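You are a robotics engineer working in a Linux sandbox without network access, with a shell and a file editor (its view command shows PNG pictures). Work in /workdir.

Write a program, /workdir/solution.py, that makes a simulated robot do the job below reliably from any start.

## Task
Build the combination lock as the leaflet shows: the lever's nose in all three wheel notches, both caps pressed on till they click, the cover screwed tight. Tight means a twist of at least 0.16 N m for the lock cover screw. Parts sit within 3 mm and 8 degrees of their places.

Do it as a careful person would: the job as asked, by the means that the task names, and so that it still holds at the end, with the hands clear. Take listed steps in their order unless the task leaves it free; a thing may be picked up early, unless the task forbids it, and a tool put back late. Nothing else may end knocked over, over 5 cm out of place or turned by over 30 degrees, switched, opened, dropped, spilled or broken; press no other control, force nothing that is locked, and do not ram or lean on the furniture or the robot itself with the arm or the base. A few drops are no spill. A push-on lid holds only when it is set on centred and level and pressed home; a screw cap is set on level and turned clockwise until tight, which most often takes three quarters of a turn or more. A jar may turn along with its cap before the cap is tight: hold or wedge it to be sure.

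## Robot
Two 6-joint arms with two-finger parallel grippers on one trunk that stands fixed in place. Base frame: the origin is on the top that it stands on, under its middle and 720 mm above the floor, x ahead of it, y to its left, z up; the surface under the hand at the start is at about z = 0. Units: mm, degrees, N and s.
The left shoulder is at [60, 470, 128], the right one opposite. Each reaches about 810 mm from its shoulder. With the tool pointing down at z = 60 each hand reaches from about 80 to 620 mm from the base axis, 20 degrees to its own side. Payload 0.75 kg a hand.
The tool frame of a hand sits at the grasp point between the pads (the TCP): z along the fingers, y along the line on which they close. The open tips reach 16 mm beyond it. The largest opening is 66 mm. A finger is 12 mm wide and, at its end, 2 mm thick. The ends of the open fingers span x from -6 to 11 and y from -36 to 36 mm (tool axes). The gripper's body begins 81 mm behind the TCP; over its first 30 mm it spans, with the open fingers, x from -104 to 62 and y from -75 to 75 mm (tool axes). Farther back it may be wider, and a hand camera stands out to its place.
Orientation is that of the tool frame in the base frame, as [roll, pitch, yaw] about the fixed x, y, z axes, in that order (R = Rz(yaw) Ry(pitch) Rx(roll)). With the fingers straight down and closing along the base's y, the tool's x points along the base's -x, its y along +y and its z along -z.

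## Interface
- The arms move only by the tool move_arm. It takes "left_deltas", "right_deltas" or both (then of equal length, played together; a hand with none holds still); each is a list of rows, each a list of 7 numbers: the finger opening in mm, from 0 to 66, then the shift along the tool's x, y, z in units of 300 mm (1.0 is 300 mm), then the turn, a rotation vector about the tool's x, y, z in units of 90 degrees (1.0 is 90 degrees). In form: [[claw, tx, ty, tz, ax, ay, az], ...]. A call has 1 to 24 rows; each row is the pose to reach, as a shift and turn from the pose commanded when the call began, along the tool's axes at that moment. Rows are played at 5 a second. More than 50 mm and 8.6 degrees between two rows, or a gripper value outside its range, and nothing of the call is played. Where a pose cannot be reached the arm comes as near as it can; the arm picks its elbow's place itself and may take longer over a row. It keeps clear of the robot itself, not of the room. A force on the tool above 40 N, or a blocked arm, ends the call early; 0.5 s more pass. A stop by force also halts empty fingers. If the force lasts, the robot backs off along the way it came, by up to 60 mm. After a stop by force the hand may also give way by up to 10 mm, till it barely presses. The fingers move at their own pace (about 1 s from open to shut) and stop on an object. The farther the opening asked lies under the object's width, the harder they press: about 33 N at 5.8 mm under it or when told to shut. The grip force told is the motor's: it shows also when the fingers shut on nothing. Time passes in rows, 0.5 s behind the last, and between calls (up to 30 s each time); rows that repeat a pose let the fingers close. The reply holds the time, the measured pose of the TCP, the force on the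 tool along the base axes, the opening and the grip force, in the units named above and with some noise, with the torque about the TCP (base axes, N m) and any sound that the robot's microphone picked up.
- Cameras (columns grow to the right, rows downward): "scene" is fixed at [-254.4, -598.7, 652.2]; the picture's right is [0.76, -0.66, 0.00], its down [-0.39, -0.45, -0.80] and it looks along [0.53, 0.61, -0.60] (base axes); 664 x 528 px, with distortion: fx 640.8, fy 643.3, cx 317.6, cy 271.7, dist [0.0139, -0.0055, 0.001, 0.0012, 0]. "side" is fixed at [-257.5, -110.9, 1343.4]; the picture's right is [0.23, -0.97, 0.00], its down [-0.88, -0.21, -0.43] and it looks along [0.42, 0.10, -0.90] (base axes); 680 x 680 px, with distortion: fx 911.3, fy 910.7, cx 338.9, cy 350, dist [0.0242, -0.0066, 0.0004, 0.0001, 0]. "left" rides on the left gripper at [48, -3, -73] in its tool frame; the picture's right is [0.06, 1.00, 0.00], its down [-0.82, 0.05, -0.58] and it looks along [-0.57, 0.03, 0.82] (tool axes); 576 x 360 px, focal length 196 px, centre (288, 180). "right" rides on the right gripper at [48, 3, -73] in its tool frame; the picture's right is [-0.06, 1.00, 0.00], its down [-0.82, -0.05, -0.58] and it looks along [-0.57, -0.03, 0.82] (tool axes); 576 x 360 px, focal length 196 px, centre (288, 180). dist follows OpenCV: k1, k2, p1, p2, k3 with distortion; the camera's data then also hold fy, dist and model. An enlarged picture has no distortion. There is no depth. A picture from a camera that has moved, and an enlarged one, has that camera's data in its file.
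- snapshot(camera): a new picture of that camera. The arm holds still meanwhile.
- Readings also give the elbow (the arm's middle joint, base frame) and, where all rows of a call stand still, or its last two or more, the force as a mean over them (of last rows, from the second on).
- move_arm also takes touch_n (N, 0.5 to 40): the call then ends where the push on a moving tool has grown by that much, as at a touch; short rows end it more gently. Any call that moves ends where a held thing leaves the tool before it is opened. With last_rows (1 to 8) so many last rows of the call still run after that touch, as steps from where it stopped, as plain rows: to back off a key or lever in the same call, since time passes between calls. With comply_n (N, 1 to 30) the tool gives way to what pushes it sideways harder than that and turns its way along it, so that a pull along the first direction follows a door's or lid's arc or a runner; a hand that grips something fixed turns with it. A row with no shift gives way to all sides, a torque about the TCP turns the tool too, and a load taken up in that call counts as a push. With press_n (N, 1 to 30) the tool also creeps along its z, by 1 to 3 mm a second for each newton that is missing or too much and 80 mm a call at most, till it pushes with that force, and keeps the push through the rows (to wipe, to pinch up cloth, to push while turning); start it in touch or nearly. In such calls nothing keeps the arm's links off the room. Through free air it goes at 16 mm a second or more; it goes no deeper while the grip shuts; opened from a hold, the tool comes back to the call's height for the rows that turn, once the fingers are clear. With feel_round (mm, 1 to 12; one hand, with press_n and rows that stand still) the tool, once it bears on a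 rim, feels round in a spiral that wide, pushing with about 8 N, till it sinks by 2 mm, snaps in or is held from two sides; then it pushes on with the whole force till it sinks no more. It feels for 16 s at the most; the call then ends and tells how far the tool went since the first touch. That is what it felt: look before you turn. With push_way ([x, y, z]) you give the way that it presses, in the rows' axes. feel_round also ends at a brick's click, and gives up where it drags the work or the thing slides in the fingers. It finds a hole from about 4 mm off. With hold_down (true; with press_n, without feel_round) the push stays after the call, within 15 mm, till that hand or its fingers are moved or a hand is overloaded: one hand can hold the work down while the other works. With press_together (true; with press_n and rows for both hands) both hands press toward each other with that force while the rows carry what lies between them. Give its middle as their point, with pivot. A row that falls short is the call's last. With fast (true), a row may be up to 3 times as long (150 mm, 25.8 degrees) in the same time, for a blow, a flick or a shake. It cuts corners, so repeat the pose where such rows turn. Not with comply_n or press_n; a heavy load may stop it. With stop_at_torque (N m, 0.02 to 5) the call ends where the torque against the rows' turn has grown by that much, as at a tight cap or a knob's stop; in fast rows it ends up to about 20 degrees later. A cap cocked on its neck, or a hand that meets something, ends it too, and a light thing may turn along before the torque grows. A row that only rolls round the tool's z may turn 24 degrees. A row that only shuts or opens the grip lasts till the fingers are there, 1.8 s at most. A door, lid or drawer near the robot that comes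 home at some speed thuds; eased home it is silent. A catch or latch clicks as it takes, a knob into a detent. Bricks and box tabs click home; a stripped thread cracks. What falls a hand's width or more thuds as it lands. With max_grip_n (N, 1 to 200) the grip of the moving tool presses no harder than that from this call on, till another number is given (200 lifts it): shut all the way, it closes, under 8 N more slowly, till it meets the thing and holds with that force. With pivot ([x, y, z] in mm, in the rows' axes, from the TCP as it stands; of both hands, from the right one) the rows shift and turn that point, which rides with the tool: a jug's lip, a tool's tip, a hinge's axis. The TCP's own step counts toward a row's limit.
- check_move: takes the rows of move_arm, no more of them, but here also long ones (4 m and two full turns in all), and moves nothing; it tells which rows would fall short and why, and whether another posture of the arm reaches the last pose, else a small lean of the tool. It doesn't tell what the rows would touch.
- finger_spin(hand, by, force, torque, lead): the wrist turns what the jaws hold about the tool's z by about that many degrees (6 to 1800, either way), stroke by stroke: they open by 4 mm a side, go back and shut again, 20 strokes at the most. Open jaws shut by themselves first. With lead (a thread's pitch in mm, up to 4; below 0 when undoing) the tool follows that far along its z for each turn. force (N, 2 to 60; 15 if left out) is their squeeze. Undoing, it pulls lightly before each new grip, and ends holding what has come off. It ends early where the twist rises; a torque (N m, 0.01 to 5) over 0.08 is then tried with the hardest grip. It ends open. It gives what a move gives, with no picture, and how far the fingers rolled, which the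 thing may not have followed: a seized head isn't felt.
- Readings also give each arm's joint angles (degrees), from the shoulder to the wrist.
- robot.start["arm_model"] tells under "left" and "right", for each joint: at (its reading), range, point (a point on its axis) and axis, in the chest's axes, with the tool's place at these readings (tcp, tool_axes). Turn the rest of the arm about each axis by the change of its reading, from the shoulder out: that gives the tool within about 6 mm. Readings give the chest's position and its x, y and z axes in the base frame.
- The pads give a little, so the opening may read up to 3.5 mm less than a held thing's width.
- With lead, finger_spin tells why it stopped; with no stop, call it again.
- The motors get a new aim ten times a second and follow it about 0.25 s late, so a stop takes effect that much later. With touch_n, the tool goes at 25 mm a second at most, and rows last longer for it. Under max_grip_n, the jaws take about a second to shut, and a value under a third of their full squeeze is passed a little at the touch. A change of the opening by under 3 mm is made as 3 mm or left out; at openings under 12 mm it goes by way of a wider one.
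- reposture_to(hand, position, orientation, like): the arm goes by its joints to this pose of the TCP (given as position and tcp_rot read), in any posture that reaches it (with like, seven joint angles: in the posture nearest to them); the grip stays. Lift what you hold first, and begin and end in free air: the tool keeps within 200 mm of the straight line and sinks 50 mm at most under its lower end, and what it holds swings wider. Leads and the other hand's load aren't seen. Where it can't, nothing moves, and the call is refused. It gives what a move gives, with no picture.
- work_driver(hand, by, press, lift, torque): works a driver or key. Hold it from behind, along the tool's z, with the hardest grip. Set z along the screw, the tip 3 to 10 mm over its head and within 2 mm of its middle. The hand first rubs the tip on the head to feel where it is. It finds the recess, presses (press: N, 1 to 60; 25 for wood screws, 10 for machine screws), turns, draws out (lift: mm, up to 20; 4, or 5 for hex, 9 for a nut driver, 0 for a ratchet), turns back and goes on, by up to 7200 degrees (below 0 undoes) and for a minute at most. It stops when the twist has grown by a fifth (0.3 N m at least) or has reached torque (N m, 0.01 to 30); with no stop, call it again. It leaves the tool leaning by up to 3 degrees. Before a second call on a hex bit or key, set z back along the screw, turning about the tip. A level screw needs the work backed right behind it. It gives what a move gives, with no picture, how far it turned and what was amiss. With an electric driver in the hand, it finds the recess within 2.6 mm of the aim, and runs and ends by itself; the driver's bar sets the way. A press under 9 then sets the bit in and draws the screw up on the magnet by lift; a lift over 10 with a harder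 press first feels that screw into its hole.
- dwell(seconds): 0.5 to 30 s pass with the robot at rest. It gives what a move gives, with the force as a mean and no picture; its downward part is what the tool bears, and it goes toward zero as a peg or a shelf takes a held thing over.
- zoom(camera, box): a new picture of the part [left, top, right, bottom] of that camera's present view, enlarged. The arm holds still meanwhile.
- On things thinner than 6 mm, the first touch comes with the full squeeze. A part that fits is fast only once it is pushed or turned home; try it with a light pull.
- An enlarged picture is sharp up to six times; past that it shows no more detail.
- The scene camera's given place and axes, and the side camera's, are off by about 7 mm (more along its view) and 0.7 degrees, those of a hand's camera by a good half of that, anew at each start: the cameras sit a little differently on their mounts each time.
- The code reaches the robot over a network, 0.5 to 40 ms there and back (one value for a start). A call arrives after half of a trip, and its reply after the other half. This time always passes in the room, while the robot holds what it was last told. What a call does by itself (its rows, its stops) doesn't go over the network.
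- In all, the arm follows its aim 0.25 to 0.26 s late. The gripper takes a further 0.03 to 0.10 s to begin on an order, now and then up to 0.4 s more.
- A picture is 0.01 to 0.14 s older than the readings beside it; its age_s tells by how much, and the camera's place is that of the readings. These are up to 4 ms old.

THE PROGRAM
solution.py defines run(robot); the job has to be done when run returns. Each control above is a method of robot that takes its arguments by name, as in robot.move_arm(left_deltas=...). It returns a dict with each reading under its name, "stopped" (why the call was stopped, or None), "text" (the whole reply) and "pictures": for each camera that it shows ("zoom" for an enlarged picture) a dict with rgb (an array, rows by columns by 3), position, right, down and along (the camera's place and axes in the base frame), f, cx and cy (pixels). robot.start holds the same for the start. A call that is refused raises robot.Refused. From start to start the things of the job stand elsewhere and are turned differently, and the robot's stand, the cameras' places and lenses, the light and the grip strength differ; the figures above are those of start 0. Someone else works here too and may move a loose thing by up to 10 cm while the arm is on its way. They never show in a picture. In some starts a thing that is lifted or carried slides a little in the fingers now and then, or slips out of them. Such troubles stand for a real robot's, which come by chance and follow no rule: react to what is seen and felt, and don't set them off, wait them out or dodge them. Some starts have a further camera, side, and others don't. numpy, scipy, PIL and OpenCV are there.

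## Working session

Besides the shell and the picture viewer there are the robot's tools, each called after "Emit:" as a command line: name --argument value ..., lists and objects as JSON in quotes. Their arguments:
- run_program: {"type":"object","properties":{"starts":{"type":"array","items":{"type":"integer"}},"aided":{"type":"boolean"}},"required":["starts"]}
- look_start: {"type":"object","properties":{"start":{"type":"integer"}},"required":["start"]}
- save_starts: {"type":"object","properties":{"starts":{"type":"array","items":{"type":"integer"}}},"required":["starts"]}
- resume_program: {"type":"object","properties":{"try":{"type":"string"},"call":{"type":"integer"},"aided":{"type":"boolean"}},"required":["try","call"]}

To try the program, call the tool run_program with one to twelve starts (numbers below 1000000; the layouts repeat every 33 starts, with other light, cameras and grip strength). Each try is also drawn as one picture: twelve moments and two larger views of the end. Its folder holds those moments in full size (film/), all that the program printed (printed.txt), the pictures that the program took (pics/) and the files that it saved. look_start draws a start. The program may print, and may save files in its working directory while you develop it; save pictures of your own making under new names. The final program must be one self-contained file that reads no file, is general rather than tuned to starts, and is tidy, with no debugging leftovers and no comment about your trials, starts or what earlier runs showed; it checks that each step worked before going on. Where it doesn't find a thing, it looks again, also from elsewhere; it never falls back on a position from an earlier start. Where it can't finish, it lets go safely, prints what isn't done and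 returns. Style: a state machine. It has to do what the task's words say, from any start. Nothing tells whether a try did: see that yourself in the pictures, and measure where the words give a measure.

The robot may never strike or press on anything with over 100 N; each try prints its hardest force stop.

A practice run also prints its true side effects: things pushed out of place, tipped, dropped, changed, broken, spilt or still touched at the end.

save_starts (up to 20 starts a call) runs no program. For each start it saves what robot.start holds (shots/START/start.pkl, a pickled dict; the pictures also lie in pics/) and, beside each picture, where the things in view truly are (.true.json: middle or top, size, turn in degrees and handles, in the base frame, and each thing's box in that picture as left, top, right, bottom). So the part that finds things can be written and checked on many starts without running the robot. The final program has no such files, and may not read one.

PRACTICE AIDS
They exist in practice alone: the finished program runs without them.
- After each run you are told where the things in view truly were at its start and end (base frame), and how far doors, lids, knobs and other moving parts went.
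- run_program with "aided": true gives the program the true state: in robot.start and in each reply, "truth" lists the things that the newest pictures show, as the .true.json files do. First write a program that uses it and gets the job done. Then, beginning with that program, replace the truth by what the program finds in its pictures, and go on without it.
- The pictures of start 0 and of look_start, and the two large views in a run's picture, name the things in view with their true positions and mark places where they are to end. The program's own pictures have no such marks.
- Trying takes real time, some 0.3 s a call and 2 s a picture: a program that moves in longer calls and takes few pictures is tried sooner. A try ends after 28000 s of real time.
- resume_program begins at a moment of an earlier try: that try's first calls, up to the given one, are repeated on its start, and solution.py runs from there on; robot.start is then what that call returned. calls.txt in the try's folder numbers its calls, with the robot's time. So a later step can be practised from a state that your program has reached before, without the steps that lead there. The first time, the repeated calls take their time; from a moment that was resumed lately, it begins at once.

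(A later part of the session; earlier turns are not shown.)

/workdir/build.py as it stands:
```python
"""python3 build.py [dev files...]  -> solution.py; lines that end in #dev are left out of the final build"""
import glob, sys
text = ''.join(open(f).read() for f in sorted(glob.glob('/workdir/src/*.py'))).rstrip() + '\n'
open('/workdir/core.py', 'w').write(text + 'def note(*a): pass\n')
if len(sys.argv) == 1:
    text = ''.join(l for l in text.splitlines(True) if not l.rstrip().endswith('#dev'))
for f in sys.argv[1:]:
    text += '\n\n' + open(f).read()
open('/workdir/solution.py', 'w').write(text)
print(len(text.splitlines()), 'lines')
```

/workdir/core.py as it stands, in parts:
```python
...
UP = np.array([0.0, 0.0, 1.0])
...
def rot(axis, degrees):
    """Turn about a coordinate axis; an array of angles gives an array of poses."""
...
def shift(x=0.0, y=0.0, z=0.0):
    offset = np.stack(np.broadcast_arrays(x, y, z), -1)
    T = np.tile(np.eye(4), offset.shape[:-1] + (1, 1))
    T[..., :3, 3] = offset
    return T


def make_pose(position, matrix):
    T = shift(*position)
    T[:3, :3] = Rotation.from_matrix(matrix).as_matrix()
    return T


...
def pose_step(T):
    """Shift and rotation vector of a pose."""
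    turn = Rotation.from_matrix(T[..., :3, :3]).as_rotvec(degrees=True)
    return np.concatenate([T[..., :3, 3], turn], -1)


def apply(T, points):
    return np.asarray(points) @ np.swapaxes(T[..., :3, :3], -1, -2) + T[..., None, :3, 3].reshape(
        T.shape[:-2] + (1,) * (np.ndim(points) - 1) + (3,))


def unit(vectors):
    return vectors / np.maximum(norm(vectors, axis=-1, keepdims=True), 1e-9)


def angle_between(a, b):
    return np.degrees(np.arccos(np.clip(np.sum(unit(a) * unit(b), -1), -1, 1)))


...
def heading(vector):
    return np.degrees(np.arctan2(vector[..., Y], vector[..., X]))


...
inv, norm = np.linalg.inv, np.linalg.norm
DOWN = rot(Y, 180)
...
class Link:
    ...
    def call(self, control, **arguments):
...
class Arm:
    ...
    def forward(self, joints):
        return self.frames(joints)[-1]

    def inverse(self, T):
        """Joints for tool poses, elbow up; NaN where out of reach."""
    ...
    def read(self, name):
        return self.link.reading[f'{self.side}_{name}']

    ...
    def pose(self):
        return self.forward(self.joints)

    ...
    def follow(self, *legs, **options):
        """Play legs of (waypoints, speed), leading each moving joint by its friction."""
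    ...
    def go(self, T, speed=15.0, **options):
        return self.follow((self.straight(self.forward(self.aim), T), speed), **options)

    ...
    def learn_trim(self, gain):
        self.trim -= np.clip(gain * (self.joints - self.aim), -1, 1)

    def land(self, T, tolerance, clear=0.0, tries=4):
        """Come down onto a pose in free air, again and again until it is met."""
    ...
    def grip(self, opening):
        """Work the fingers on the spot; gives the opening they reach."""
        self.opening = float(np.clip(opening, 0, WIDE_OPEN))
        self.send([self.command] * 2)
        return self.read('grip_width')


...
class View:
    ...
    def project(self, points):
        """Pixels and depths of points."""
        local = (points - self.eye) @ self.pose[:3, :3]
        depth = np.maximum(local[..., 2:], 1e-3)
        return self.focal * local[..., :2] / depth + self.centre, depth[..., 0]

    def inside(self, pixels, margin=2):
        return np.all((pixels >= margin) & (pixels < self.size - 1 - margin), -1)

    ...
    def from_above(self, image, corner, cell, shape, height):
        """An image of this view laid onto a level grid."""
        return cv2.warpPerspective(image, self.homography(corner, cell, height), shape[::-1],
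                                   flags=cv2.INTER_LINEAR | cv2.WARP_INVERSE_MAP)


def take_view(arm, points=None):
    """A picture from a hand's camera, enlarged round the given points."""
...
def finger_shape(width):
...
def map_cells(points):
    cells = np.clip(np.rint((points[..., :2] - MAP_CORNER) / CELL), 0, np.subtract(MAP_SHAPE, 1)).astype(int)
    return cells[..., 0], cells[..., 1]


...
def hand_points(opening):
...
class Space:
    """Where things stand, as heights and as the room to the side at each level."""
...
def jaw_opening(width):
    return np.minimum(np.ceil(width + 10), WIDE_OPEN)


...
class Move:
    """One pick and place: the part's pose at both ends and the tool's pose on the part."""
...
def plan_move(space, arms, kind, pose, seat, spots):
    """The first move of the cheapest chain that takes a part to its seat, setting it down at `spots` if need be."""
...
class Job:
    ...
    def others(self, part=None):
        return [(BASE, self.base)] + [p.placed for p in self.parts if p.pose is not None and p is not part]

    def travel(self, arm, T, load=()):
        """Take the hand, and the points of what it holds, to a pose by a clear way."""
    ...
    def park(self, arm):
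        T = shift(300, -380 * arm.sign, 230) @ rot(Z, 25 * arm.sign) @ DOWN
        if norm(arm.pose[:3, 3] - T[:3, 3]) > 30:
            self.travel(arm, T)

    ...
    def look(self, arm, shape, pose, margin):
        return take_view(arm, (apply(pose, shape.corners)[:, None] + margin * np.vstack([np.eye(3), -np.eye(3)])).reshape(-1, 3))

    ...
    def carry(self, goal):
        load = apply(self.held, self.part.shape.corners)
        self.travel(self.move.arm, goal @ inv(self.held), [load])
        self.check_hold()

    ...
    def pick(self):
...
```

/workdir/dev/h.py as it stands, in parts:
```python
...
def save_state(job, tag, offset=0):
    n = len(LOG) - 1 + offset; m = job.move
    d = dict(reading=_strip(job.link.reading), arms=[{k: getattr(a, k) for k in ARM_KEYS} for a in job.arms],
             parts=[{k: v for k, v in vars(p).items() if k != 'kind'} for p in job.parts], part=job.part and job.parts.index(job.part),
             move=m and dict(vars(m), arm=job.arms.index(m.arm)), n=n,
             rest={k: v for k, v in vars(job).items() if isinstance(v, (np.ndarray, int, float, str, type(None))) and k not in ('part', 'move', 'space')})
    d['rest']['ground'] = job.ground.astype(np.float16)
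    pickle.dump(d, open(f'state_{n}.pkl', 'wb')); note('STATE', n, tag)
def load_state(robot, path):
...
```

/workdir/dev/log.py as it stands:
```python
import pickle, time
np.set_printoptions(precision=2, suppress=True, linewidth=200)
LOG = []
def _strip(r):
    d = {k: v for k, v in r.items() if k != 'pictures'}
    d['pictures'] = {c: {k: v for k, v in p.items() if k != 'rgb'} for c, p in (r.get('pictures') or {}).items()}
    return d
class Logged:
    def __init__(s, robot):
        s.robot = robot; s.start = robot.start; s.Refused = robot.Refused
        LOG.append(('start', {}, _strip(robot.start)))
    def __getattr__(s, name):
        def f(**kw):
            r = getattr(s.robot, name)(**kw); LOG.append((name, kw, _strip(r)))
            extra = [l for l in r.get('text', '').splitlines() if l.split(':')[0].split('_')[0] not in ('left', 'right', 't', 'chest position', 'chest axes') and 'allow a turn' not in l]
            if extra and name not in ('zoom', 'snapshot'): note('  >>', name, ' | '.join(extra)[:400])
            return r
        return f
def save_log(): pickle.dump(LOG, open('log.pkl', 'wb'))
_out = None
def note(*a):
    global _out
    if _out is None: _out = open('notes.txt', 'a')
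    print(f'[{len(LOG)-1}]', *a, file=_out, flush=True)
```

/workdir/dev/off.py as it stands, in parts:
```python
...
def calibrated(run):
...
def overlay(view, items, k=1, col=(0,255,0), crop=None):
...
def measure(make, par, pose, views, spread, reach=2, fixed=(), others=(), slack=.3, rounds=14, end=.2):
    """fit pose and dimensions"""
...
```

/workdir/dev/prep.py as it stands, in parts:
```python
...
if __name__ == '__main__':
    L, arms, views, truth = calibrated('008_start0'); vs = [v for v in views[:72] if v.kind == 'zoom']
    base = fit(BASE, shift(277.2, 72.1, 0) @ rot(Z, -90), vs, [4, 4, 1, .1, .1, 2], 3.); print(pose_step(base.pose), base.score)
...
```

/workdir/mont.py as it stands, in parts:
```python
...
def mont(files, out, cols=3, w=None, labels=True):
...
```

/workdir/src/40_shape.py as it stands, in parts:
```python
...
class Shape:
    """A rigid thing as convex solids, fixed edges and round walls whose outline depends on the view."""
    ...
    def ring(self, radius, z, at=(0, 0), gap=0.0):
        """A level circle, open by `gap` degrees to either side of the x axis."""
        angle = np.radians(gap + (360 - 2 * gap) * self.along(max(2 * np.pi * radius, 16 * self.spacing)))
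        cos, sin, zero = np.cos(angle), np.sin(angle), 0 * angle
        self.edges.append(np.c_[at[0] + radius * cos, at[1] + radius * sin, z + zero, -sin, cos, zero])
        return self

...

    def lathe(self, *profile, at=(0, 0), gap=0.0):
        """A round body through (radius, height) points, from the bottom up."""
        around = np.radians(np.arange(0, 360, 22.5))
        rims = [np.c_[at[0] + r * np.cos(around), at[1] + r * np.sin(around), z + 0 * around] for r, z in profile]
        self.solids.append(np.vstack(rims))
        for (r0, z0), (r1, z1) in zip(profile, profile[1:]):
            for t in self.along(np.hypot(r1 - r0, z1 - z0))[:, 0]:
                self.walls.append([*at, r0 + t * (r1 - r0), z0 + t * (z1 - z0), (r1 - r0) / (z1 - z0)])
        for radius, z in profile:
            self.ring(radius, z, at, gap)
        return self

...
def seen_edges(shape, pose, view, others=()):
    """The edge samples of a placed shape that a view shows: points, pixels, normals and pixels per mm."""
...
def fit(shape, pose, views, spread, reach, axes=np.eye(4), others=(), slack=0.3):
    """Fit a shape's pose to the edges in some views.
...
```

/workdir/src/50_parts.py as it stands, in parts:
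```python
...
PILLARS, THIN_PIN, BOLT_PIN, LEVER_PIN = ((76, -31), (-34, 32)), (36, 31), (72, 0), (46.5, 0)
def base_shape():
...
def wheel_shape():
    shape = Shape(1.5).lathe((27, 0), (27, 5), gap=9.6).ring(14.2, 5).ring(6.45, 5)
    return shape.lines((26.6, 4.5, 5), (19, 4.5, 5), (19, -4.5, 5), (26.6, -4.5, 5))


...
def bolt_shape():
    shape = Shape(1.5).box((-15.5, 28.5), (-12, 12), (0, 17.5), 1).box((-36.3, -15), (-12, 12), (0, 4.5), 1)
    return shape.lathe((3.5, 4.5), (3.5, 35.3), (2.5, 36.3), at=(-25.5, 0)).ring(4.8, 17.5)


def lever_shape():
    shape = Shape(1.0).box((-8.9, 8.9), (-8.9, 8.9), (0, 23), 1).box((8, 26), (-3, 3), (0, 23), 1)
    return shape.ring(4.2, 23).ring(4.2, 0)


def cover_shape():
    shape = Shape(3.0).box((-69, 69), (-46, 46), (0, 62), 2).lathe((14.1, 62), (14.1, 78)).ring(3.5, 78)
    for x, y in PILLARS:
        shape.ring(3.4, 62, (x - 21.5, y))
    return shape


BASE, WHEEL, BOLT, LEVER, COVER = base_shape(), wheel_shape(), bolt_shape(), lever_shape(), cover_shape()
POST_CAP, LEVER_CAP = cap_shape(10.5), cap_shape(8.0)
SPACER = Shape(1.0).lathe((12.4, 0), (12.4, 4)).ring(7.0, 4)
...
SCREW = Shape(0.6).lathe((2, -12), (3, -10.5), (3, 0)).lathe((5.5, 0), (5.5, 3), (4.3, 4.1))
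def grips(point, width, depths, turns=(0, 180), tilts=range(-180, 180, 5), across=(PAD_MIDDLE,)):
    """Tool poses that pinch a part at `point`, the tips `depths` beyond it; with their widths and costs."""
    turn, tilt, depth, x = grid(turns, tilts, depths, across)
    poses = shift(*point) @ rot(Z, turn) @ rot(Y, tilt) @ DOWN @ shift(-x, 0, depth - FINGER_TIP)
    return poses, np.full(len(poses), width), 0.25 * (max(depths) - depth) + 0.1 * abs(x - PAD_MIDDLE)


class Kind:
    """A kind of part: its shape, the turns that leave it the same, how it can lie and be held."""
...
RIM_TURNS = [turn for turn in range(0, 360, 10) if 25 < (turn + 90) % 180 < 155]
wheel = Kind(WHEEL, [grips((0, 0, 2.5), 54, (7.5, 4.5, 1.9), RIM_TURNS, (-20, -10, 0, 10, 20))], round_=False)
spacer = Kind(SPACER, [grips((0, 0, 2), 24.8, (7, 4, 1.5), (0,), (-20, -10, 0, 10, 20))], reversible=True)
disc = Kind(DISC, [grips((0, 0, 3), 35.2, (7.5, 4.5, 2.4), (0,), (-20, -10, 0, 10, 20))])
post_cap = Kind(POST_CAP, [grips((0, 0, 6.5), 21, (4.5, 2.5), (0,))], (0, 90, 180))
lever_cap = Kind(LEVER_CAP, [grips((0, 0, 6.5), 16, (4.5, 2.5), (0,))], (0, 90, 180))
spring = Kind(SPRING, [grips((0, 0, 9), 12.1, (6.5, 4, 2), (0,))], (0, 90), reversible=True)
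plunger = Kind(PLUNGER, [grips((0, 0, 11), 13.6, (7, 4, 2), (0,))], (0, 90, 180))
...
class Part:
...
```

View /workdir/pics/m1.png

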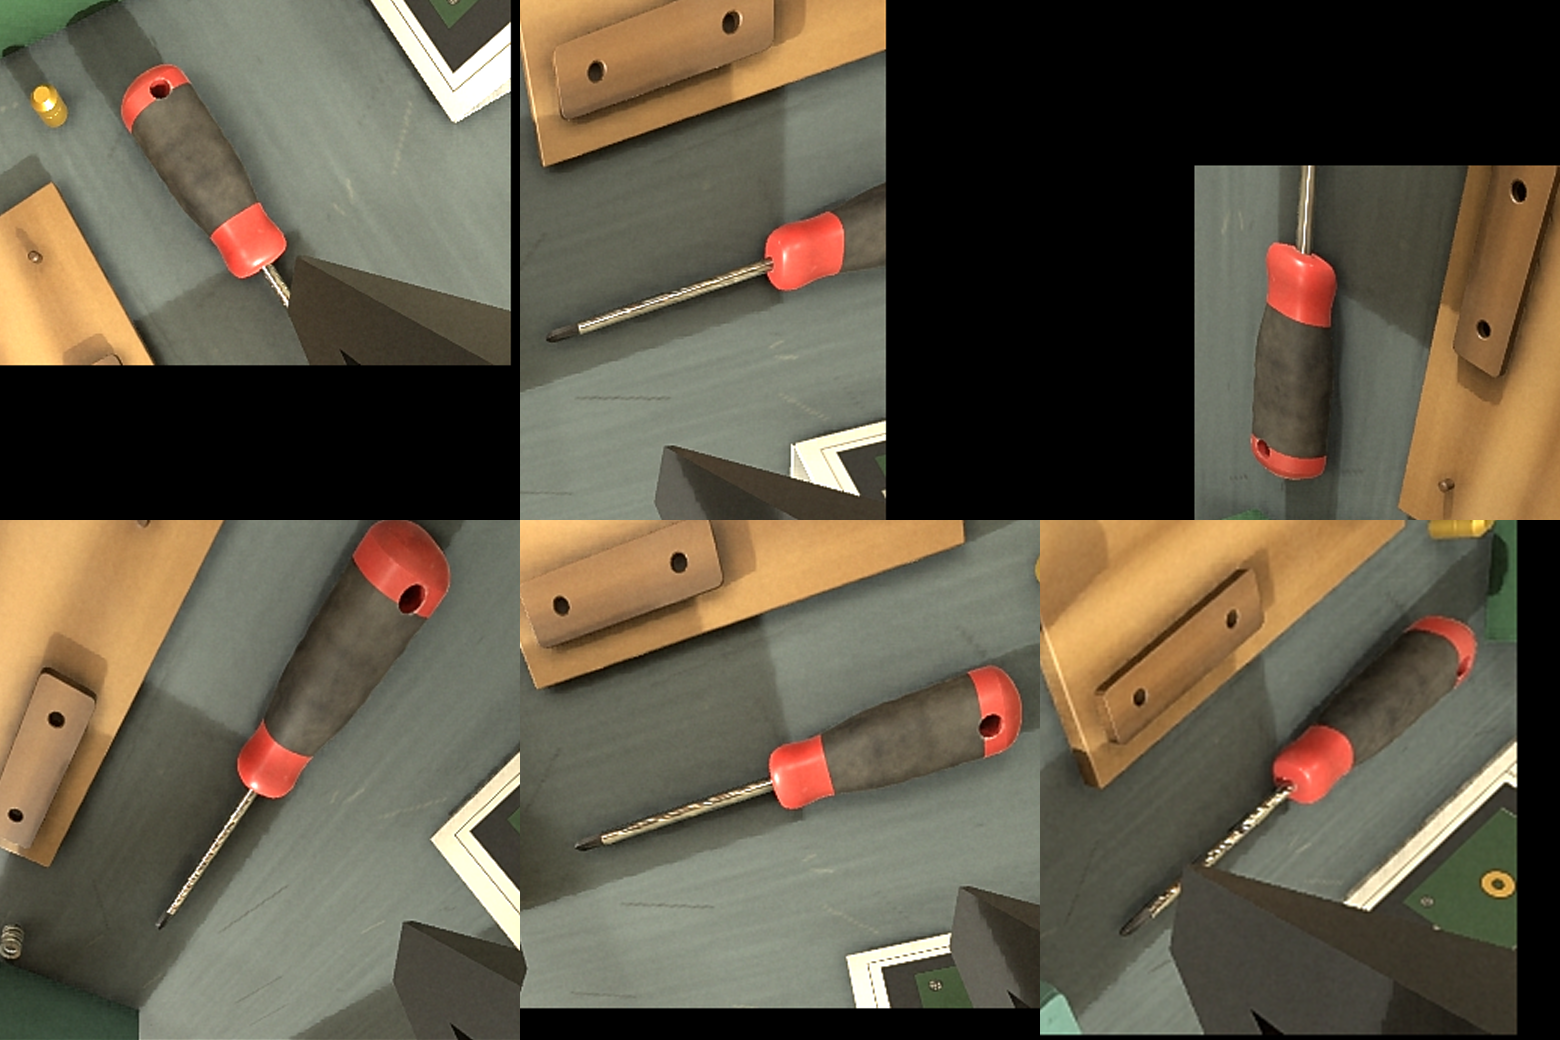

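```bash
cd /workdir && cat > /tmp/t3.py <<'E'
from dev.off import *
L, arms, views, truth = calibrated('008_start0')
vs=[v for v in views[:72] if v.kind=='zoom']
# ortho views at z=15 for several views
ims=[]
c=[]
p=np.array([440,-170,15.])
for v in vs:
    px,d=v.project(p)
    if d>50 and v.inside(px,40): c.append((angle_between(v.eye-p,UP),v))
c.sort(key=lambda x:x[0])
for a,v in c[:4]:
    corner=np.array([410.,-280]); cell=.16; shape=(380,1400)
    im=np.clip(v.from_above(v.rgb,corner,cell,shape,15)[...,::-1]*min(2,110/np.median(v.rgb)),0,255).astype('uint8').copy()
    for y in range(-280,-50,10):
        x=int((y+280)/cell); cv2.line(im,(x,0),(x,12),(0,255,255),1); cv2.putText(im,str(y),(x-15,26),0,.35,(0,255,255),1)
    for xx in range(410,470,5):
        y=int((xx-410)/cell); cv2.line(im,(0,y),(12,y),(0,255,255),1); cv2.putText(im,str(xx),(14,y+4),0,.35,(0,255,255),1)
    cv2.putText(im,f'{a:.0f} {(v.eye-p).round()}',(100,360),0,.5,(0,255,255),1)
    ims.append(im)
mont(ims,'pics/m1.png',1)
E
python3 /tmp/t3.py
```

```text
(no output)
```

View /workdir/pics/m1.png

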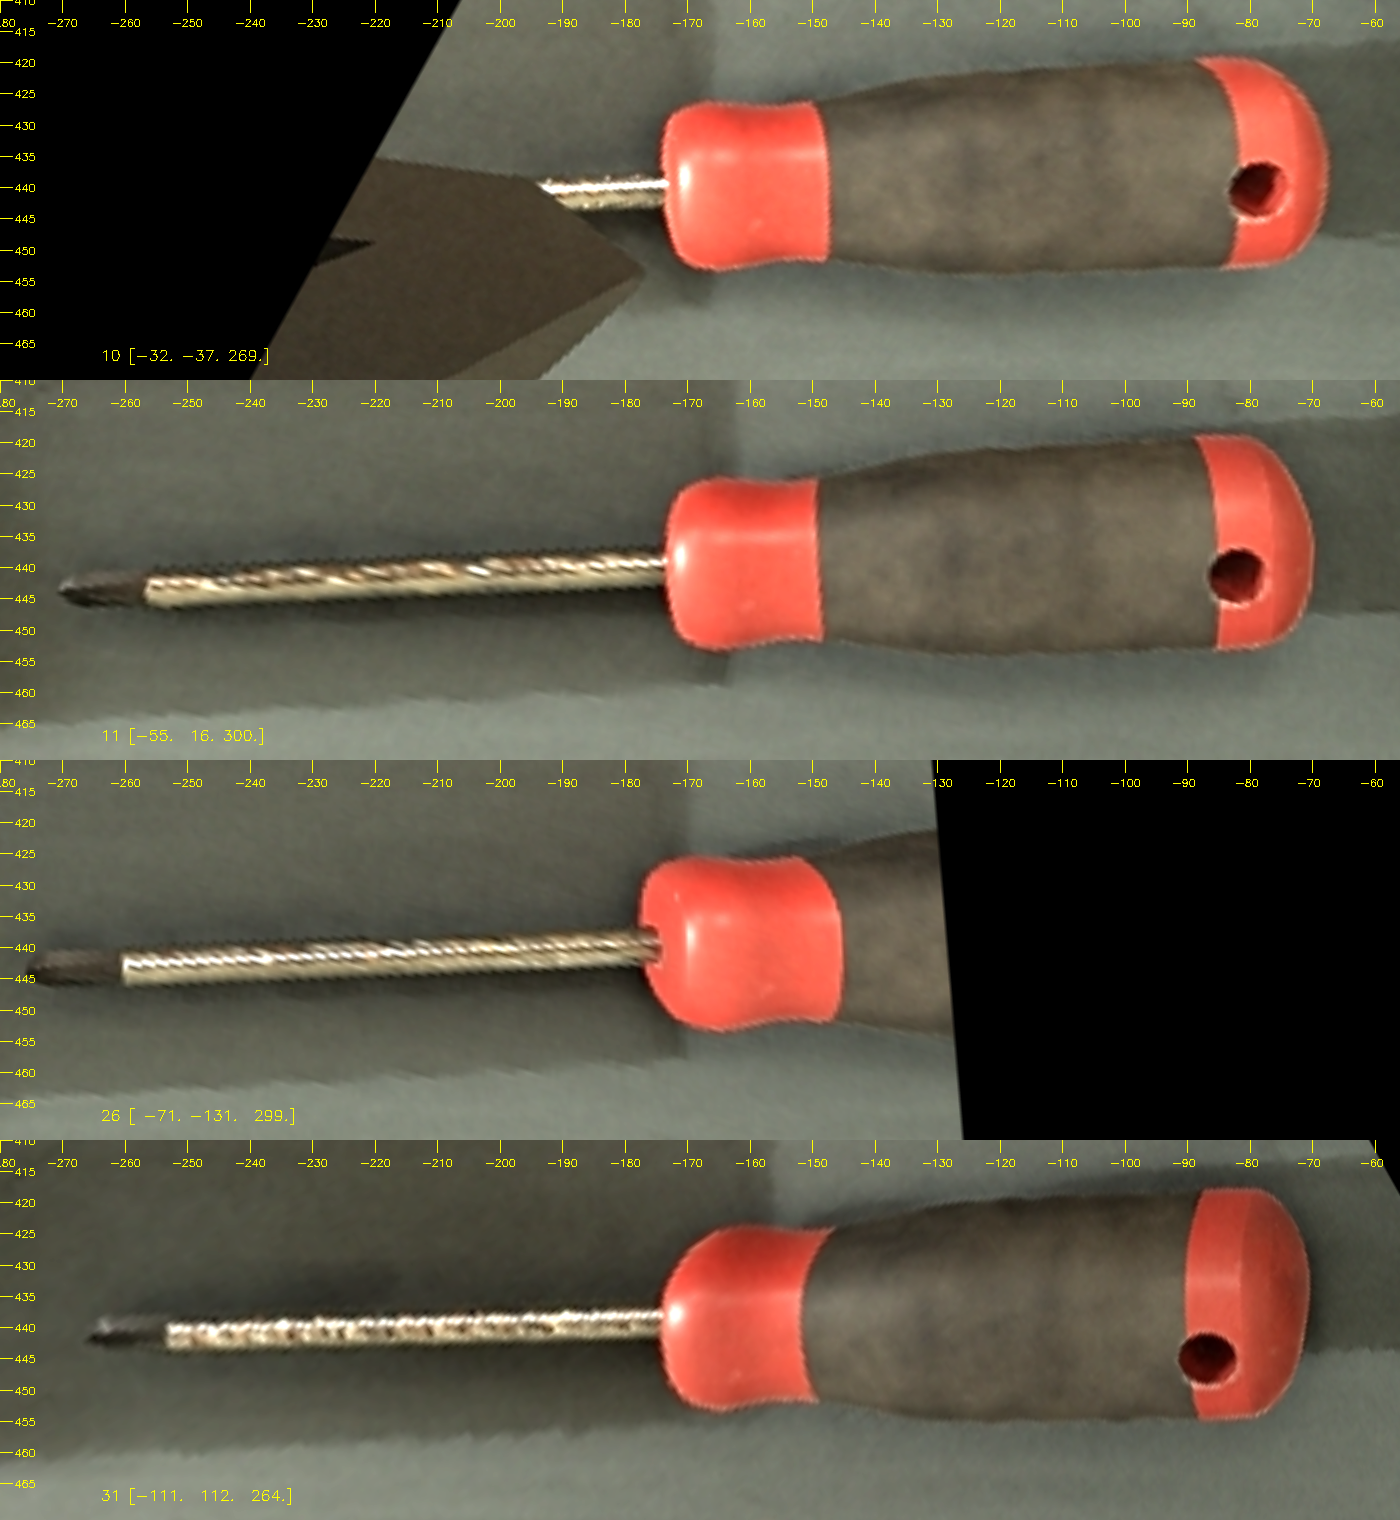

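```bash
cd /workdir
python3 - <<'E'
import re
p='/workdir/src/40_shape.py'; s=open(p).read()
s=s.replace('''    def lathe(self, *profile, at=(0, 0), gap=0.0):
        """A round body through (radius, height) points, from the bottom up."""''','''    def lathe(self, *profile, at=(0, 0), gap=0.0, smooth=False):
        """A round body through (radius, height) points, from the bottom up; a smooth one shows no rims."""''')
s=s.replace("        for radius, z in profile:\n            self.ring(radius, z, at, gap)","        for radius, z in () if smooth else profile:\n            self.ring(radius, z, at, gap)")
open(p,'w').write(s)
E
python3 build.py >/dev/null; cat > /tmp/t3.py <<'E'
from dev.off import *
def mk(rs=2.5,z1=13,zf=97,r0=8.5,r1=13.2,r2=12.5,r3=13,r4=15.5,r5=16.3,r6=16.7,r7=12,za=122,zb=184,ze=200):
    s=Shape(2.0).lathe((0.8,0),(rs,5),(rs,zf),smooth=True).ring(rs,z1).ring(rs,zf)
    s.lathe((r0,zf),(r1-1,zf+3),(r1,zf+8),(r2,116),smooth=True).lathe((r2,116),(r3,za),smooth=True).ring(r3,za)
    return s.lathe((r3,za),(r4,140),(r5,160),(r6,zb),(r6-.6,190),(r7,ze-3.5),(4,ze),smooth=True).ring(r6,zb)
par=dict(rs=2.5,z1=13,zf=97,r0=8.5,r1=13.2,r2=12.5,r3=13,r4=15.5,r5=16.3,r6=16.7,r7=12,za=122,zb=184,ze=200)
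ims=[]
for s,tip,hd in ((0,(443.5,-270),92.5),(1,(446,-290),91),(20,(436,-240),92)):
    L, arms, views, truth = calibrated(f'008_start{s}')
    vs=[v for v in views[:72] if v.kind=='zoom']
    T=shift(*tip,8)@rot(Z,hd)@rot(Y,87.7)
    best=max((fit(mk(),T@shift(z=dz),vs,[5,5,2,1,1,3],5.) for dz in (-20,-10,0,10,20)),key=lambda f:f.score); print(best.score,best.seen)
    sh,T=measure(mk,par,best.pose,vs,[2,2,2,1,1,1],reach=1.5,fixed=('zf',))
    print(T[:3,3],T[:3,2],apply(T,(0,0,160)))
    vv=sorted(vs,key=lambda v:-len(seen_edges(sh,T,v)[0])/norm(v.eye-T[:3,3]))[:3]
    ims+=[overlay(v,[(sh,T)],k=3,crop=500) for v in vv]
mont(ims,'pics/m1.png',3)
E
python3 /tmp/t3.py
```

```text
0.5628184553351633 1830
rs=2.23(0.03) z1=10.05(0.22) r0=9.94(0.32) r1=13.70(0.08) r2=12.42(0.11) r3=12.94(0.09) r4=16.12(0.08) r5=16.44(0.08) r6=16.96(0.07) r7=14.07(0.23) za=121.33(0.16) zb=182.24(0.17) ze=199.27(0.20) score 0.63
  pose [ 446.52 -269.35    4.37  -69.42   65.53   73.16] drift 0.08162490291004745
[ 446.52 -269.35    4.37] [-0.06  1.    0.05] [ 437.32 -109.84   12.75]
0.41973357261151534 1774
rs=2.36(0.03) z1=10.58(0.26) r0=7.43(0.78) r1=13.95(0.10) r2=12.86(0.13) r3=12.82(0.10) r4=15.98(0.08) r5=16.42(0.07) r6=16.79(0.07) r7=15.06(0.27) za=122.00(0.22) zb=182.65(0.23) ze=199.65(0.25) score 0.63
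  pose [ 446.39 -289.46    6.13  -69.73   65.53   73.19] drift 0.11363413164988206
[ 446.39 -289.46    6.13] [-0.06  1.    0.05] [ 436.6  -129.95   14.  ]
0.5588100398993877 2094
rs=2.13(0.03) z1=10.21(0.22) r0=7.80(0.51) r1=13.64(0.08) r2=12.62(0.10) r3=12.93(0.09) r4=15.95(0.09) r5=16.44(0.08) r6=16.89(0.06) r7=15.35(0.22) za=122.16(0.18) zb=182.98(0.18) ze=200.13(0.21) score 0.64
  pose [ 434.97 -236.28    5.92  -66.34   67.31   70.13] drift 0.08903452373498041
[ 434.97 -236.28    5.92] [0.01 1.   0.06] [437.27 -76.54  14.8 ]
```

View /workdir/pics/m1.png

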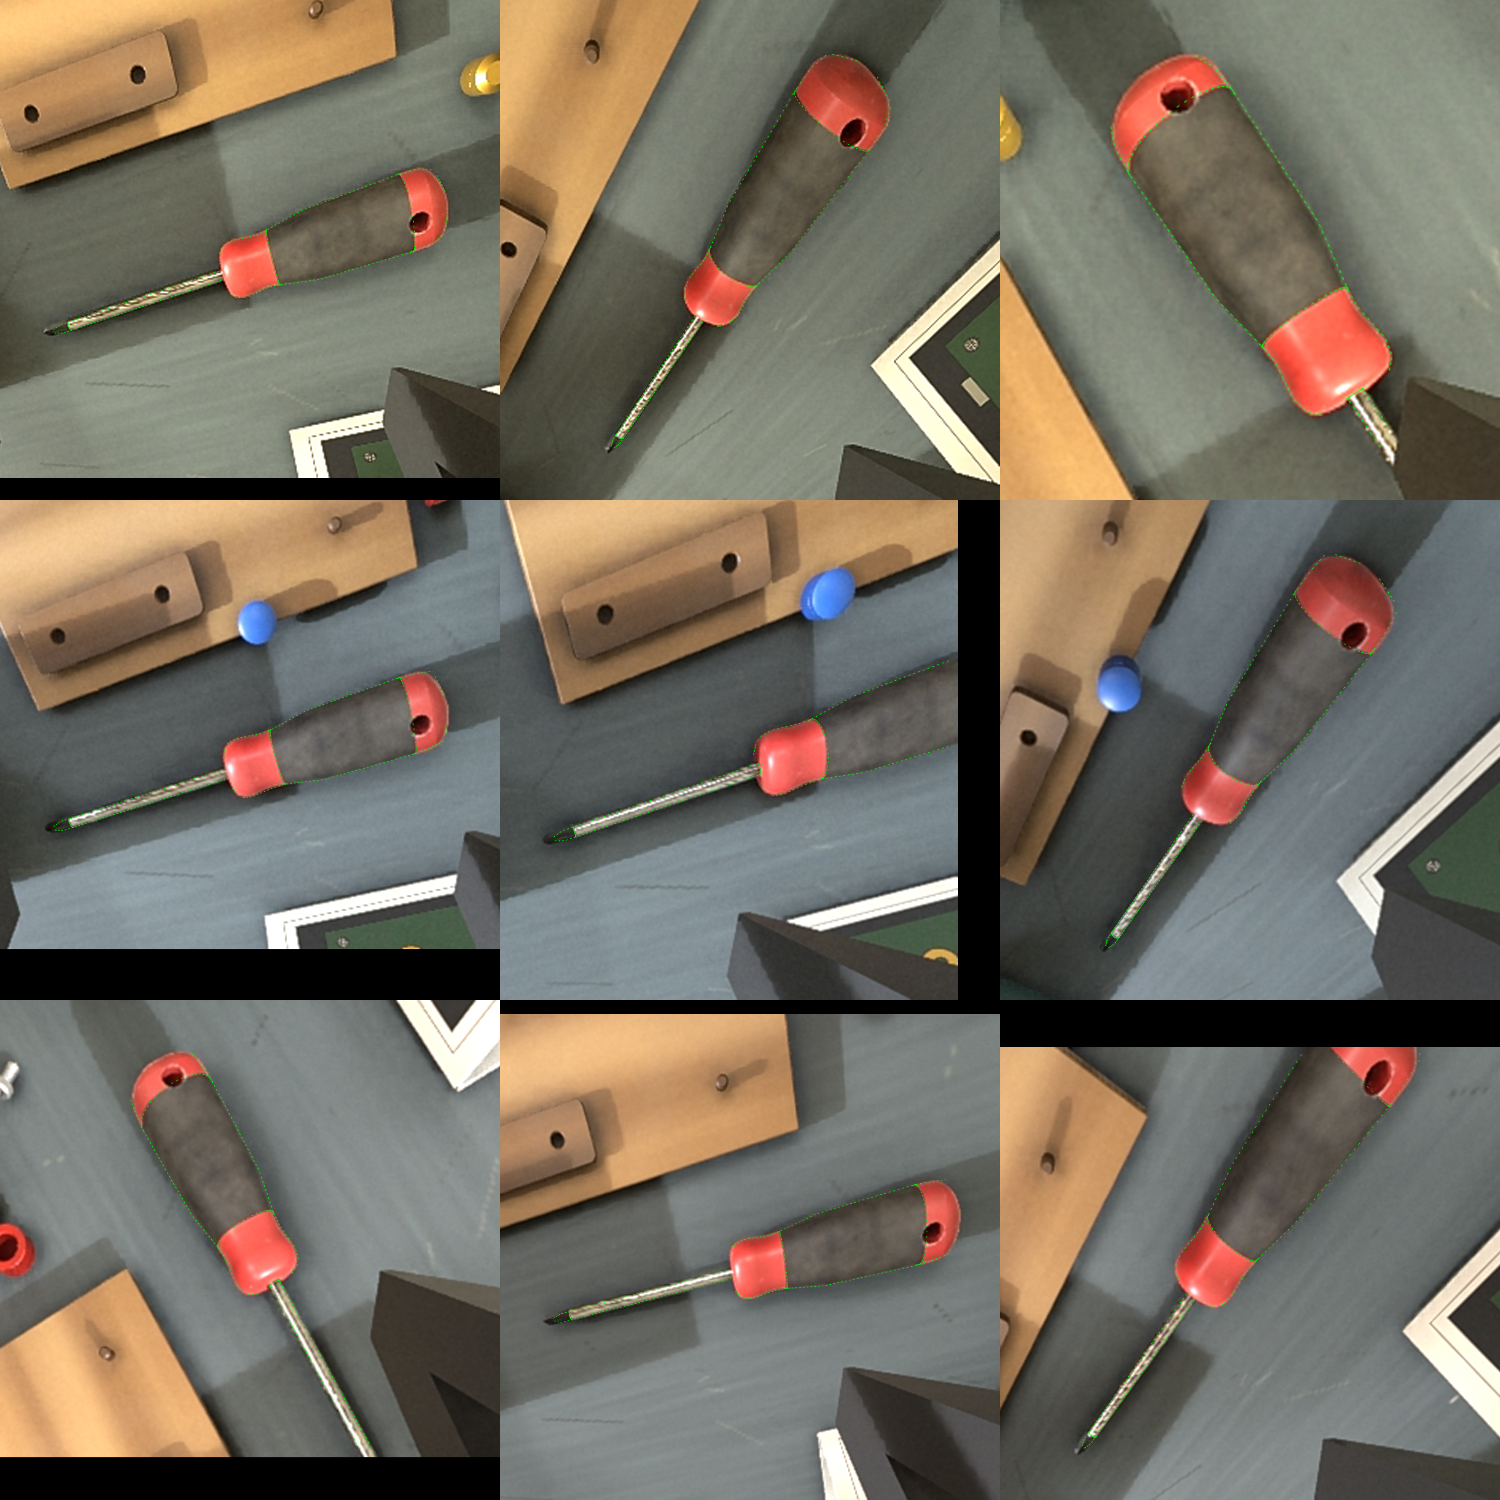

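```bash
cd /workdir && python3 - <<'E'
p='/workdir/src/50_parts.py'; s=open(p).read()
s=s.replace('''BASE, WHEEL, BOLT, LEVER, COVER = base_shape(), wheel_shape(), bolt_shape(), lever_shape(), cover_shape()
''','''def driver_shape():
    """The screwdriver, standing on its tip."""
    shape = Shape(2.0).lathe((0.8, 0), (2.3, 5), (2.3, 99.5), smooth=True).ring(2.3, 12.7).ring(2.3, 99.5)
    shape.lathe((8.5, 99.5), (12.7, 102.5), (13.7, 107.5), (12.6, 118.5), (12.9, 124.3), smooth=True).ring(12.9, 124.3)
    handle = (12.9, 124.3), (16, 142.5), (16.4, 162.5), (16.9, 185.2), (16.3, 192.5), (14.7, 198.7), (4, 202.2)
    return shape.lathe(*handle, smooth=True).ring(16.9, 185.2)


BASE, WHEEL, BOLT, LEVER, COVER = base_shape(), wheel_shape(), bolt_shape(), lever_shape(), cover_shape()
DRIVER = driver_shape()
''')
s=s.replace('''round_=False)


@dataclass(eq=False)''','''round_=False)
driver = Kind(DRIVER, [grips((0, 0, 112), 27, (9, 6), (0,), [*range(-120, -85, 10), *range(90, 125, 10)])], (87,))
AXIAL_GRIP, HANDLE_WIDTH = shift(z=141) @ DOWN @ shift(x=-1), 32.0


@dataclass(eq=False)''')
open(p,'w').write(s)
E
python3 build.py >/dev/null; cat > /tmp/t3.py <<'E'
from dev.off import *
from scipy.spatial.distance import cdist
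L, arms, views, truth = calibrated('008_start0')
print({k:[j['range'] for j in v['joints']] if 'joints' in v else v for k,v in list(L[0][2]['arm_model'].items())[:1]})
left,right=arms
vs=[v for v in views[:72] if v.kind=='zoom']
T=shift(446.6,-271.8,5)@rot(Z,93.3)@rot(Y,87)
f=fit(DRIVER,T,vs,[2,2,1,1,1,1],2.); print(f.score, f.pose.round(4).tolist())
for slope in (30,40):
  M=shift(300,0,210)@rot(Z,90)@rot(Y,90-slope)@shift(z=-120)
  print('tip',M[:3,3])
  for g in (3*2,4*2,0,14):
    G=driver.grips[g]
    Ts=M@driver.spins@G; k=np.argmin(Ts[:,2,2]); TR=Ts[k]
    print(slope,g,'R',right.inverse(TR).round(),TR[:3,2],TR[:3,0])
    out=[]
    for sp in range(0,360,30):
        TL=M@rot(Z,sp)@AXIAL_GRIP; q=left.inverse(TL)
        a=apply(TR,hand_points(37.)); b=apply(TL,hand_points(50.)); ha=hand_points(37.)[:,2]<-60; hb=hand_points(50.)[:,2]<-60
        out.append((int(q[5]),int(cdist(a,b).min()),int(cdist(a[ha],b[hb]).min())))
    print('   L',q.round(),out)
E
python3 /tmp/t3.py
```

```text
{'left': {'at': [38.96, 0.75, 0.0, 90.77, -0.01, 89.63, 38.76], 'range': [[-175.0, 175.0], [-104.0, 70.0], [0.0, 0.0], [2.0, 178.0], [-175.0, 175.0], [-105.0, 126.0], [-175.0, 175.0]], 'point': [[60.0, 470.0, -48.0], [60.0, 470.0, 0.0], [60.0, 470.0, 0.0], [109.4, 430.1, 299.2], [264.8, 304.4, 293.9], [342.5, 241.5, 291.2], [340.9, 242.8, 186.5]], 'axis': [[0.0, 0.0, -1.0], [0.6288, 0.7775, 0.0], [0.0, 0.0, 0.0], [0.6288, 0.7775, 0.0], [-0.7773, 0.6286, 0.0266], [0.6288, 0.7775, 0.0001], [0.0157, -0.0128, 0.9998]], 'slides': [False, False, False, False, False, False, False], 'tcp': [339.5, 244.1, 91.5], 'tool_axes': [[-0.9999, 0.0027, 0.0149], [0.0028, 0.9999, 0.0128], [-0.0149, 0.0128, -0.9998]]}}
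0.6341750085044207 [[-0.0031, -0.9983, -0.0584, 446.8249], [0.0539, -0.0585, 0.9968, -272.2], [-0.9985, -0.0001, 0.054, 4.0187], [0.0, 0.0, 0.0, 1.0]]
tip [ 300.   -103.92  150.  ]
30 6 R [ 57.  15.  78.  18.  63. -38.] [ 0.    0.5  -0.87] [-0.   -0.87 -0.5 ]
   L [ 49.   5. 105.  66.  38.  66.] [(95, 2, 34), (125, 0, 31), (155, 4, 23), (-174, 13, 22), (-143, 2, 21), (-113, 0, 6), (-83, 4, 4), (-53, 0, 6), (-23, 2, 21), (5, 13, 22), (35, 4, 23), (65, 0, 31)]
30 8 R [ 56.  14.  80.  18.  62. 141.] [ 0.    0.5  -0.87] [0.   0.87 0.5 ]
   L [ 49.   5. 105.  66.  38.  66.] [(95, 4, 42), (125, 3, 41), (155, 7, 41), (-174, 14, 41), (-143, 3, 41), (-113, 3, 50), (-83, 5, 53), (-53, 3, 50), (-23, 3, 41), (5, 14, 41), (35, 7, 41), (65, 3, 41)]
30 0 R [ 50.   6. 104.  68.  37. -85.] [ 0.    0.87 -0.5 ] [-0.   -0.5  -0.87]
   L [ 49.   5. 105.  66.  38.  66.] [(95, 6, 91), (125, 6, 89), (155, 10, 82), (-174, 16, 83), (-143, 8, 81), (-113, 6, 65), (-83, 6, 65), (-53, 6, 65), (-23, 8, 81), (5, 16, 83), (35, 10, 82), (65, 6, 89)]
30 14 R [ 50.   6. 106.  69.  37.  92.] [ 0.    0.87 -0.5 ] [-0.    0.5   0.87]
   L [ 49.   5. 105.  66.  38.  66.] [(95, 6, 92), (125, 6, 91), (155, 12, 90), (-174, 19, 90), (-143, 11, 90), (-113, 7, 99), (-83, 6, 103), (-53, 7, 99), (-23, 11, 90), (5, 19, 90), (35, 12, 90), (65, 6, 91)]
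tip [300.   -91.93 132.87]
40 6 R [ 54.  11.  88.  29.  51. -48.] [ 0.    0.64 -0.77] [-0.   -0.77 -0.64]
   L [51.  6. 97. 44. 43. 87.] [(117, 2, 34), (147, 0, 31), (177, 4, 23), (-152, 13, 22), (-122, 2, 21), (-92, 0, 6), (-62, 4, 4), (-32, 0, 6), (-2, 2, 21), (27, 13, 22), (57, 4, 23), (87, 0, 31)]
40 8 R [ 54.  10.  90.  30.  50. 131.] [ 0.    0.64 -0.77] [0.   0.77 0.64]
   L [51.  6. 97. 44. 43. 87.] [(117, 4, 42), (147, 3, 41), (177, 7, 41), (-152, 14, 41), (-122, 3, 41), (-92, 3, 50), (-62, 5, 53), (-32, 3, 50), (-2, 3, 41), (27, 14, 41), (57, 7, 41), (87, 3, 41)]
40 0 R [  48.    7.  111.   92.   39. -110.] [ 0.    0.94 -0.34] [-0.   -0.34 -0.94]
   L [51.  6. 97. 44. 43. 87.] [(117, 6, 91), (147, 6, 89), (177, 10, 82), (-152, 16, 83), (-122, 8, 81), (-92, 6, 65), (-62, 6, 65), (-32, 6, 65), (-2, 8, 81), (27, 16, 83), (57, 10, 82), (87, 6, 89)]
40 14 R [ 48.   7. 112.  94.  39.  68.] [ 0.    0.94 -0.34] [-0.    0.34  0.94]
   L [51.  6. 97. 44. 43. 87.] [(117, 6, 92), (147, 6, 91), (177, 12, 90), (-152, 19, 90), (-122, 11, 90), (-92, 7, 99), (-62, 6, 103), (-32, 7, 99), (-2, 11, 90), (27, 19, 90), (57, 12, 90), (87, 6, 91)]
```

```bash
cd /workdir && python3 - <<'E'
p='/workdir/src/50_parts.py'; s=open(p).read()
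s=s.replace("(0,), [*range(-120, -85, 10), *range(90, 125, 10)])], (87,))","(0,), (-116, -104, 104, 116))], (87,))")
open(p,'w').write(s)
E
cat > dev/e9.py <<'E'
def take_over(job, move, back):
    part, giver, taker = job.part, job.move.arm, move.arm
    pose = giver.pose @ job.held
    wait = pose @ move.grip @ shift(z=-back)
    taker.opening = jaw_opening(move.width) + 4
    job.travel(taker, shift(z=14) @ wait)
    taker.land(wait, 1.0, tries=1)
    pose = giver.pose @ job.held
    view = job.look(taker, DRIVER, pose, 10)
    fingers = [(finger_shape(round(giver.read('grip_width'), 1)), giver.pose)]
    pose = fit(DRIVER, pose, [view], (2, 2, 2, 2, 2, 0.01), 3, axes=pose, others=fingers).pose
    note('in giver', pose_step(inv(giver.pose @ job.held) @ pose))
    job.held = inv(giver.pose) @ pose
    grasp = pose @ move.grip
    taker.go(grasp @ shift(z=-back), 8)
    taker.go(grasp @ shift(z=-25), 8); note('near', pose_step(inv(grasp) @ taker.pose))
    taker.learn_trim(1.0)
    taker.go(grasp, 5); note('there', pose_step(inv(giver.pose @ job.held @ move.grip) @ taker.pose))
    job.link.call('snapshot', camera='scene'); job.link.call('snapshot', camera=giver.side)
    pose = giver.pose @ job.held
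    held = inv(taker.pose) @ pose
    note('grip', taker.grip(0), taker.read('grip_force'), pose_step(inv(giver.pose @ job.held @ move.grip) @ taker.pose), giver.read('wrist_force'), taker.read('wrist_force'))
    giver.grip(jaw_opening(job.move.width) + 4)
    giver.go(giver.forward(giver.aim) @ shift(z=-(70 if back > 80 else 110)), 12)
    job.move = move; job.held = job.gripped = inv(move.grip)
    note('width', taker.read('grip_width'))
    job.park(giver)
def run(robot):
    job, n = load_state(robot, '021_start0/state_515.pkl'); arm = job.move.arm
    try:
        arm.grip(20); arm.go(shift(z=45) @ arm.forward(arm.aim), 8)
        (i0, i1), (j0, j1) = map_cells(np.array([[405, -280], [475, -30]])); job.ground[i0:i1, j0:j1] = np.where(job.ground[i0:i1, j0:j1] == 30, 0, job.ground[i0:i1, j0:j1])
        job.part.pose = job.base @ shift(*PILLARS[0], 85); job.part.fitted = True
        job.parts.append(Part('screwdriver', driver, np.eye(4), 0)); job.part = part = job.parts[-1]
        part.pose = make_pose([446.8249, -272.2, 4.0187], np.array([[-0.0031, -0.9983, -0.0584], [0.0539, -0.0585, 0.9968], [-0.9985, -0.0001, 0.054]]))
        M = shift(300, 0, 210) @ rot(Z, 90) @ rot(Y, 60) @ shift(z=-120)
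        job.space = Space(job.ground, job.others(part))
        job.move = m = plan_move(job.space, [job.right], driver, part.pose, M, []); part.pose = m.start
        note('PLAN', m.cost, m.arm.inverse(m.start @ m.grip), m.arm.inverse(m.goal @ m.grip))
        job.pick()
        job.carry(shift(z=14) @ m.goal); m.arm.land(m.goal @ inv(job.held), 2, tries=1)
        G = min((rot(Z, a) @ AXIAL_GRIP for a in (90, 270)), key=lambda G: abs(job.left.inverse(m.goal @ G)[5]))
        take_over(job, Move(job.left, m.goal, m.goal, G, HANDLE_WIDTH, True, 0), 100)
        save_state(job, 'handed', n)
        arm = job.left; screw_pose = job.parts[-3].pose
        head = apply(screw_pose, (0, 0, 4.1)); way = heading(head - arm.shoulder)
        P = shift(*head) @ rot(Z, way) @ rot(Y, -3) @ rot(Z, np.arange(0, 360, 10.))
        P = P[np.nanargmin(abs(arm.inverse(P @ inv(job.held))[:, 5]))]
        note('q', arm.inverse(P @ inv(job.held)), arm.inverse(shift(z=30) @ P @ inv(job.held)))
        load = apply(job.held, DRIVER.corners)
        arm.follow(([arm.inverse(shift(z=40) @ rot(Z, 0) @ shift(*-30 * unit((head - arm.shoulder)[:2])) @ P @ inv(job.held))], 25))
        arm.land(shift(z=14) @ P @ inv(job.held), 1, tries=1)
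        v1 = job.look(arm, DRIVER, arm.pose @ job.held, 10); v2 = take_view(arm, head + 22 * np.vstack([np.eye(3), -np.eye(3)]))
        for v in (v1, v2): v.gap = 34
        f = fit(DRIVER, v1.tool @ job.held, [v1, v2], (2, 1, 2, 1.5, 2, 0.01), 4, axes=v1.tool, slack=.05)
        f = fit(DRIVER, f.pose, [v2, v1], (2, 1, 2, 1.5, 2, 0.01), 1, axes=v1.tool, slack=.05)
        job.held = inv(v1.tool) @ f.pose; note('held', job.held)
        f2 = fit(SCREW, screw_pose, [v2], (2, 2, .3, .1, .1, .1), 2.5, others=[job.parts[13].placed, (DRIVER, f.pose)])
        head = apply(f2.pose, (0, 0, 4.1))
        T = P @ inv(job.gripped); T[:3, 3] += head - (T @ job.held)[:3, 3]
        arm.land(shift(z=5) @ T, 0.8); take_view(arm, head + 22 * np.vstack([np.eye(3), -np.eye(3)]))
        save_state(job, 'aimed', n)
        t0 = job.link.reading['t']
        r = job.link.call('work_driver', hand='left', by=360, press=10, lift=4, torque=0.3)
        note(r['text'], job.link.reading['t'] - t0, (arm.pose @ job.held)[:3, 3] - head)
        take_view(arm, head + 22 * np.vstack([np.eye(3), -np.eye(3)])); job.link.call('snapshot', camera='scene')
    finally:
        save_log()
E
python3 build.py dev/log.py dev/h.py dev/e9.py
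```

```text
1390 lines
```

Emit:
resume_program --try "021_start0" --call 515

```text
start 0: the program ran to its end; ended at 922 s after 36 calls; force stops 0; side effects: sl driver is still touched; picture: runs/023_start0/film.png
truly, at the start (base frame, mm): brass lock wheel middle [409.0, 357.0, 21.0], turned -58.0 degrees; wheel spacer middle [490.0, 366.0, 20.0], turned -93.0 degrees; steel lock wheel middle [320.0, 271.0, 21.0], turned -153.0 degrees; wheel spacer middle [487.0, 308.0, 20.0], turned -93.0 degrees; copper lock wheel middle [324.0, 361.0, 21.0], turned -23.0 degrees; wheel spacer middle [484.0, 250.0, 20.0], turned -93.0 degrees; drive disc middle [405.0, 267.0, 21.0], turned -93.0 degrees; lock bolt middle [150.0, -320.0, 18.0], turned -67.0 degrees; lock lever middle [143.0, 115.0, 12.0], turned -61.0 degrees; relock spring middle [377.0, -324.0, 8.0], turned -1.0 degrees; relock plunger middle [394.0, -52.0, 11.0], turned 170.0 degrees; lock cover middle [437.0, 51.0, 39.0], turned 79.0 degrees; post cap middle [161.0, 56.0, 6.0], turned 44.0 degrees; lever cap middle [167.0, -217.0, 6.0], turned -114.0 degrees; lock cover screw middle [192.0, -88.0, 4.0], turned 26.0 degrees; lock cover screw middle [98.0, -219.0, 4.0], turned -57.0 degrees
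truly, at the end (base frame, mm): lock bolt middle [278.0, 5.0, 47.0], turned -90.0 degrees; lock cover middle [277.0, 49.0, 62.0], turned -90.0 degrees; lock cover screw middle [247.0, -4.0, 81.0], turned 92.0 degrees; lock cover screw middle [98.0, -219.0, 4.0], turned -57.0 degrees; red cross-head screwdriver middle [241.0, 8.0, 175.0], turned -51.0 degrees; lamp mirror middle [295.0, -384.0, 37.0], turned -90.0 degrees; green heat filter middle [295.0, -353.0, 37.0], turned -90.0 degrees; colour slide middle [295.0, -415.0, 37.0], turned -90.0 degrees; lock plate middle [278.0, 50.0, 41.0], turned -90.0 degrees; steel-framed lens middle [295.0, -446.0, 37.0], turned -90.0 degrees; brass-framed lens middle [295.0, -477.0, 37.0], turned -90.0 degrees; lamp hood middle [425.0, -445.0, 50.0], turned -90.0 degrees; lens rack middle [295.0, -415.0, 13.0], turned -90.0 degrees; lock parts board middle [295.0, -175.0, 9.0], turned -90.0 degrees; projector base middle [293.0, -682.0, 59.0], turned -90.0 degrees; wheel board middle [394.0, 315.0, 13.0], turned -93.0 degrees
```

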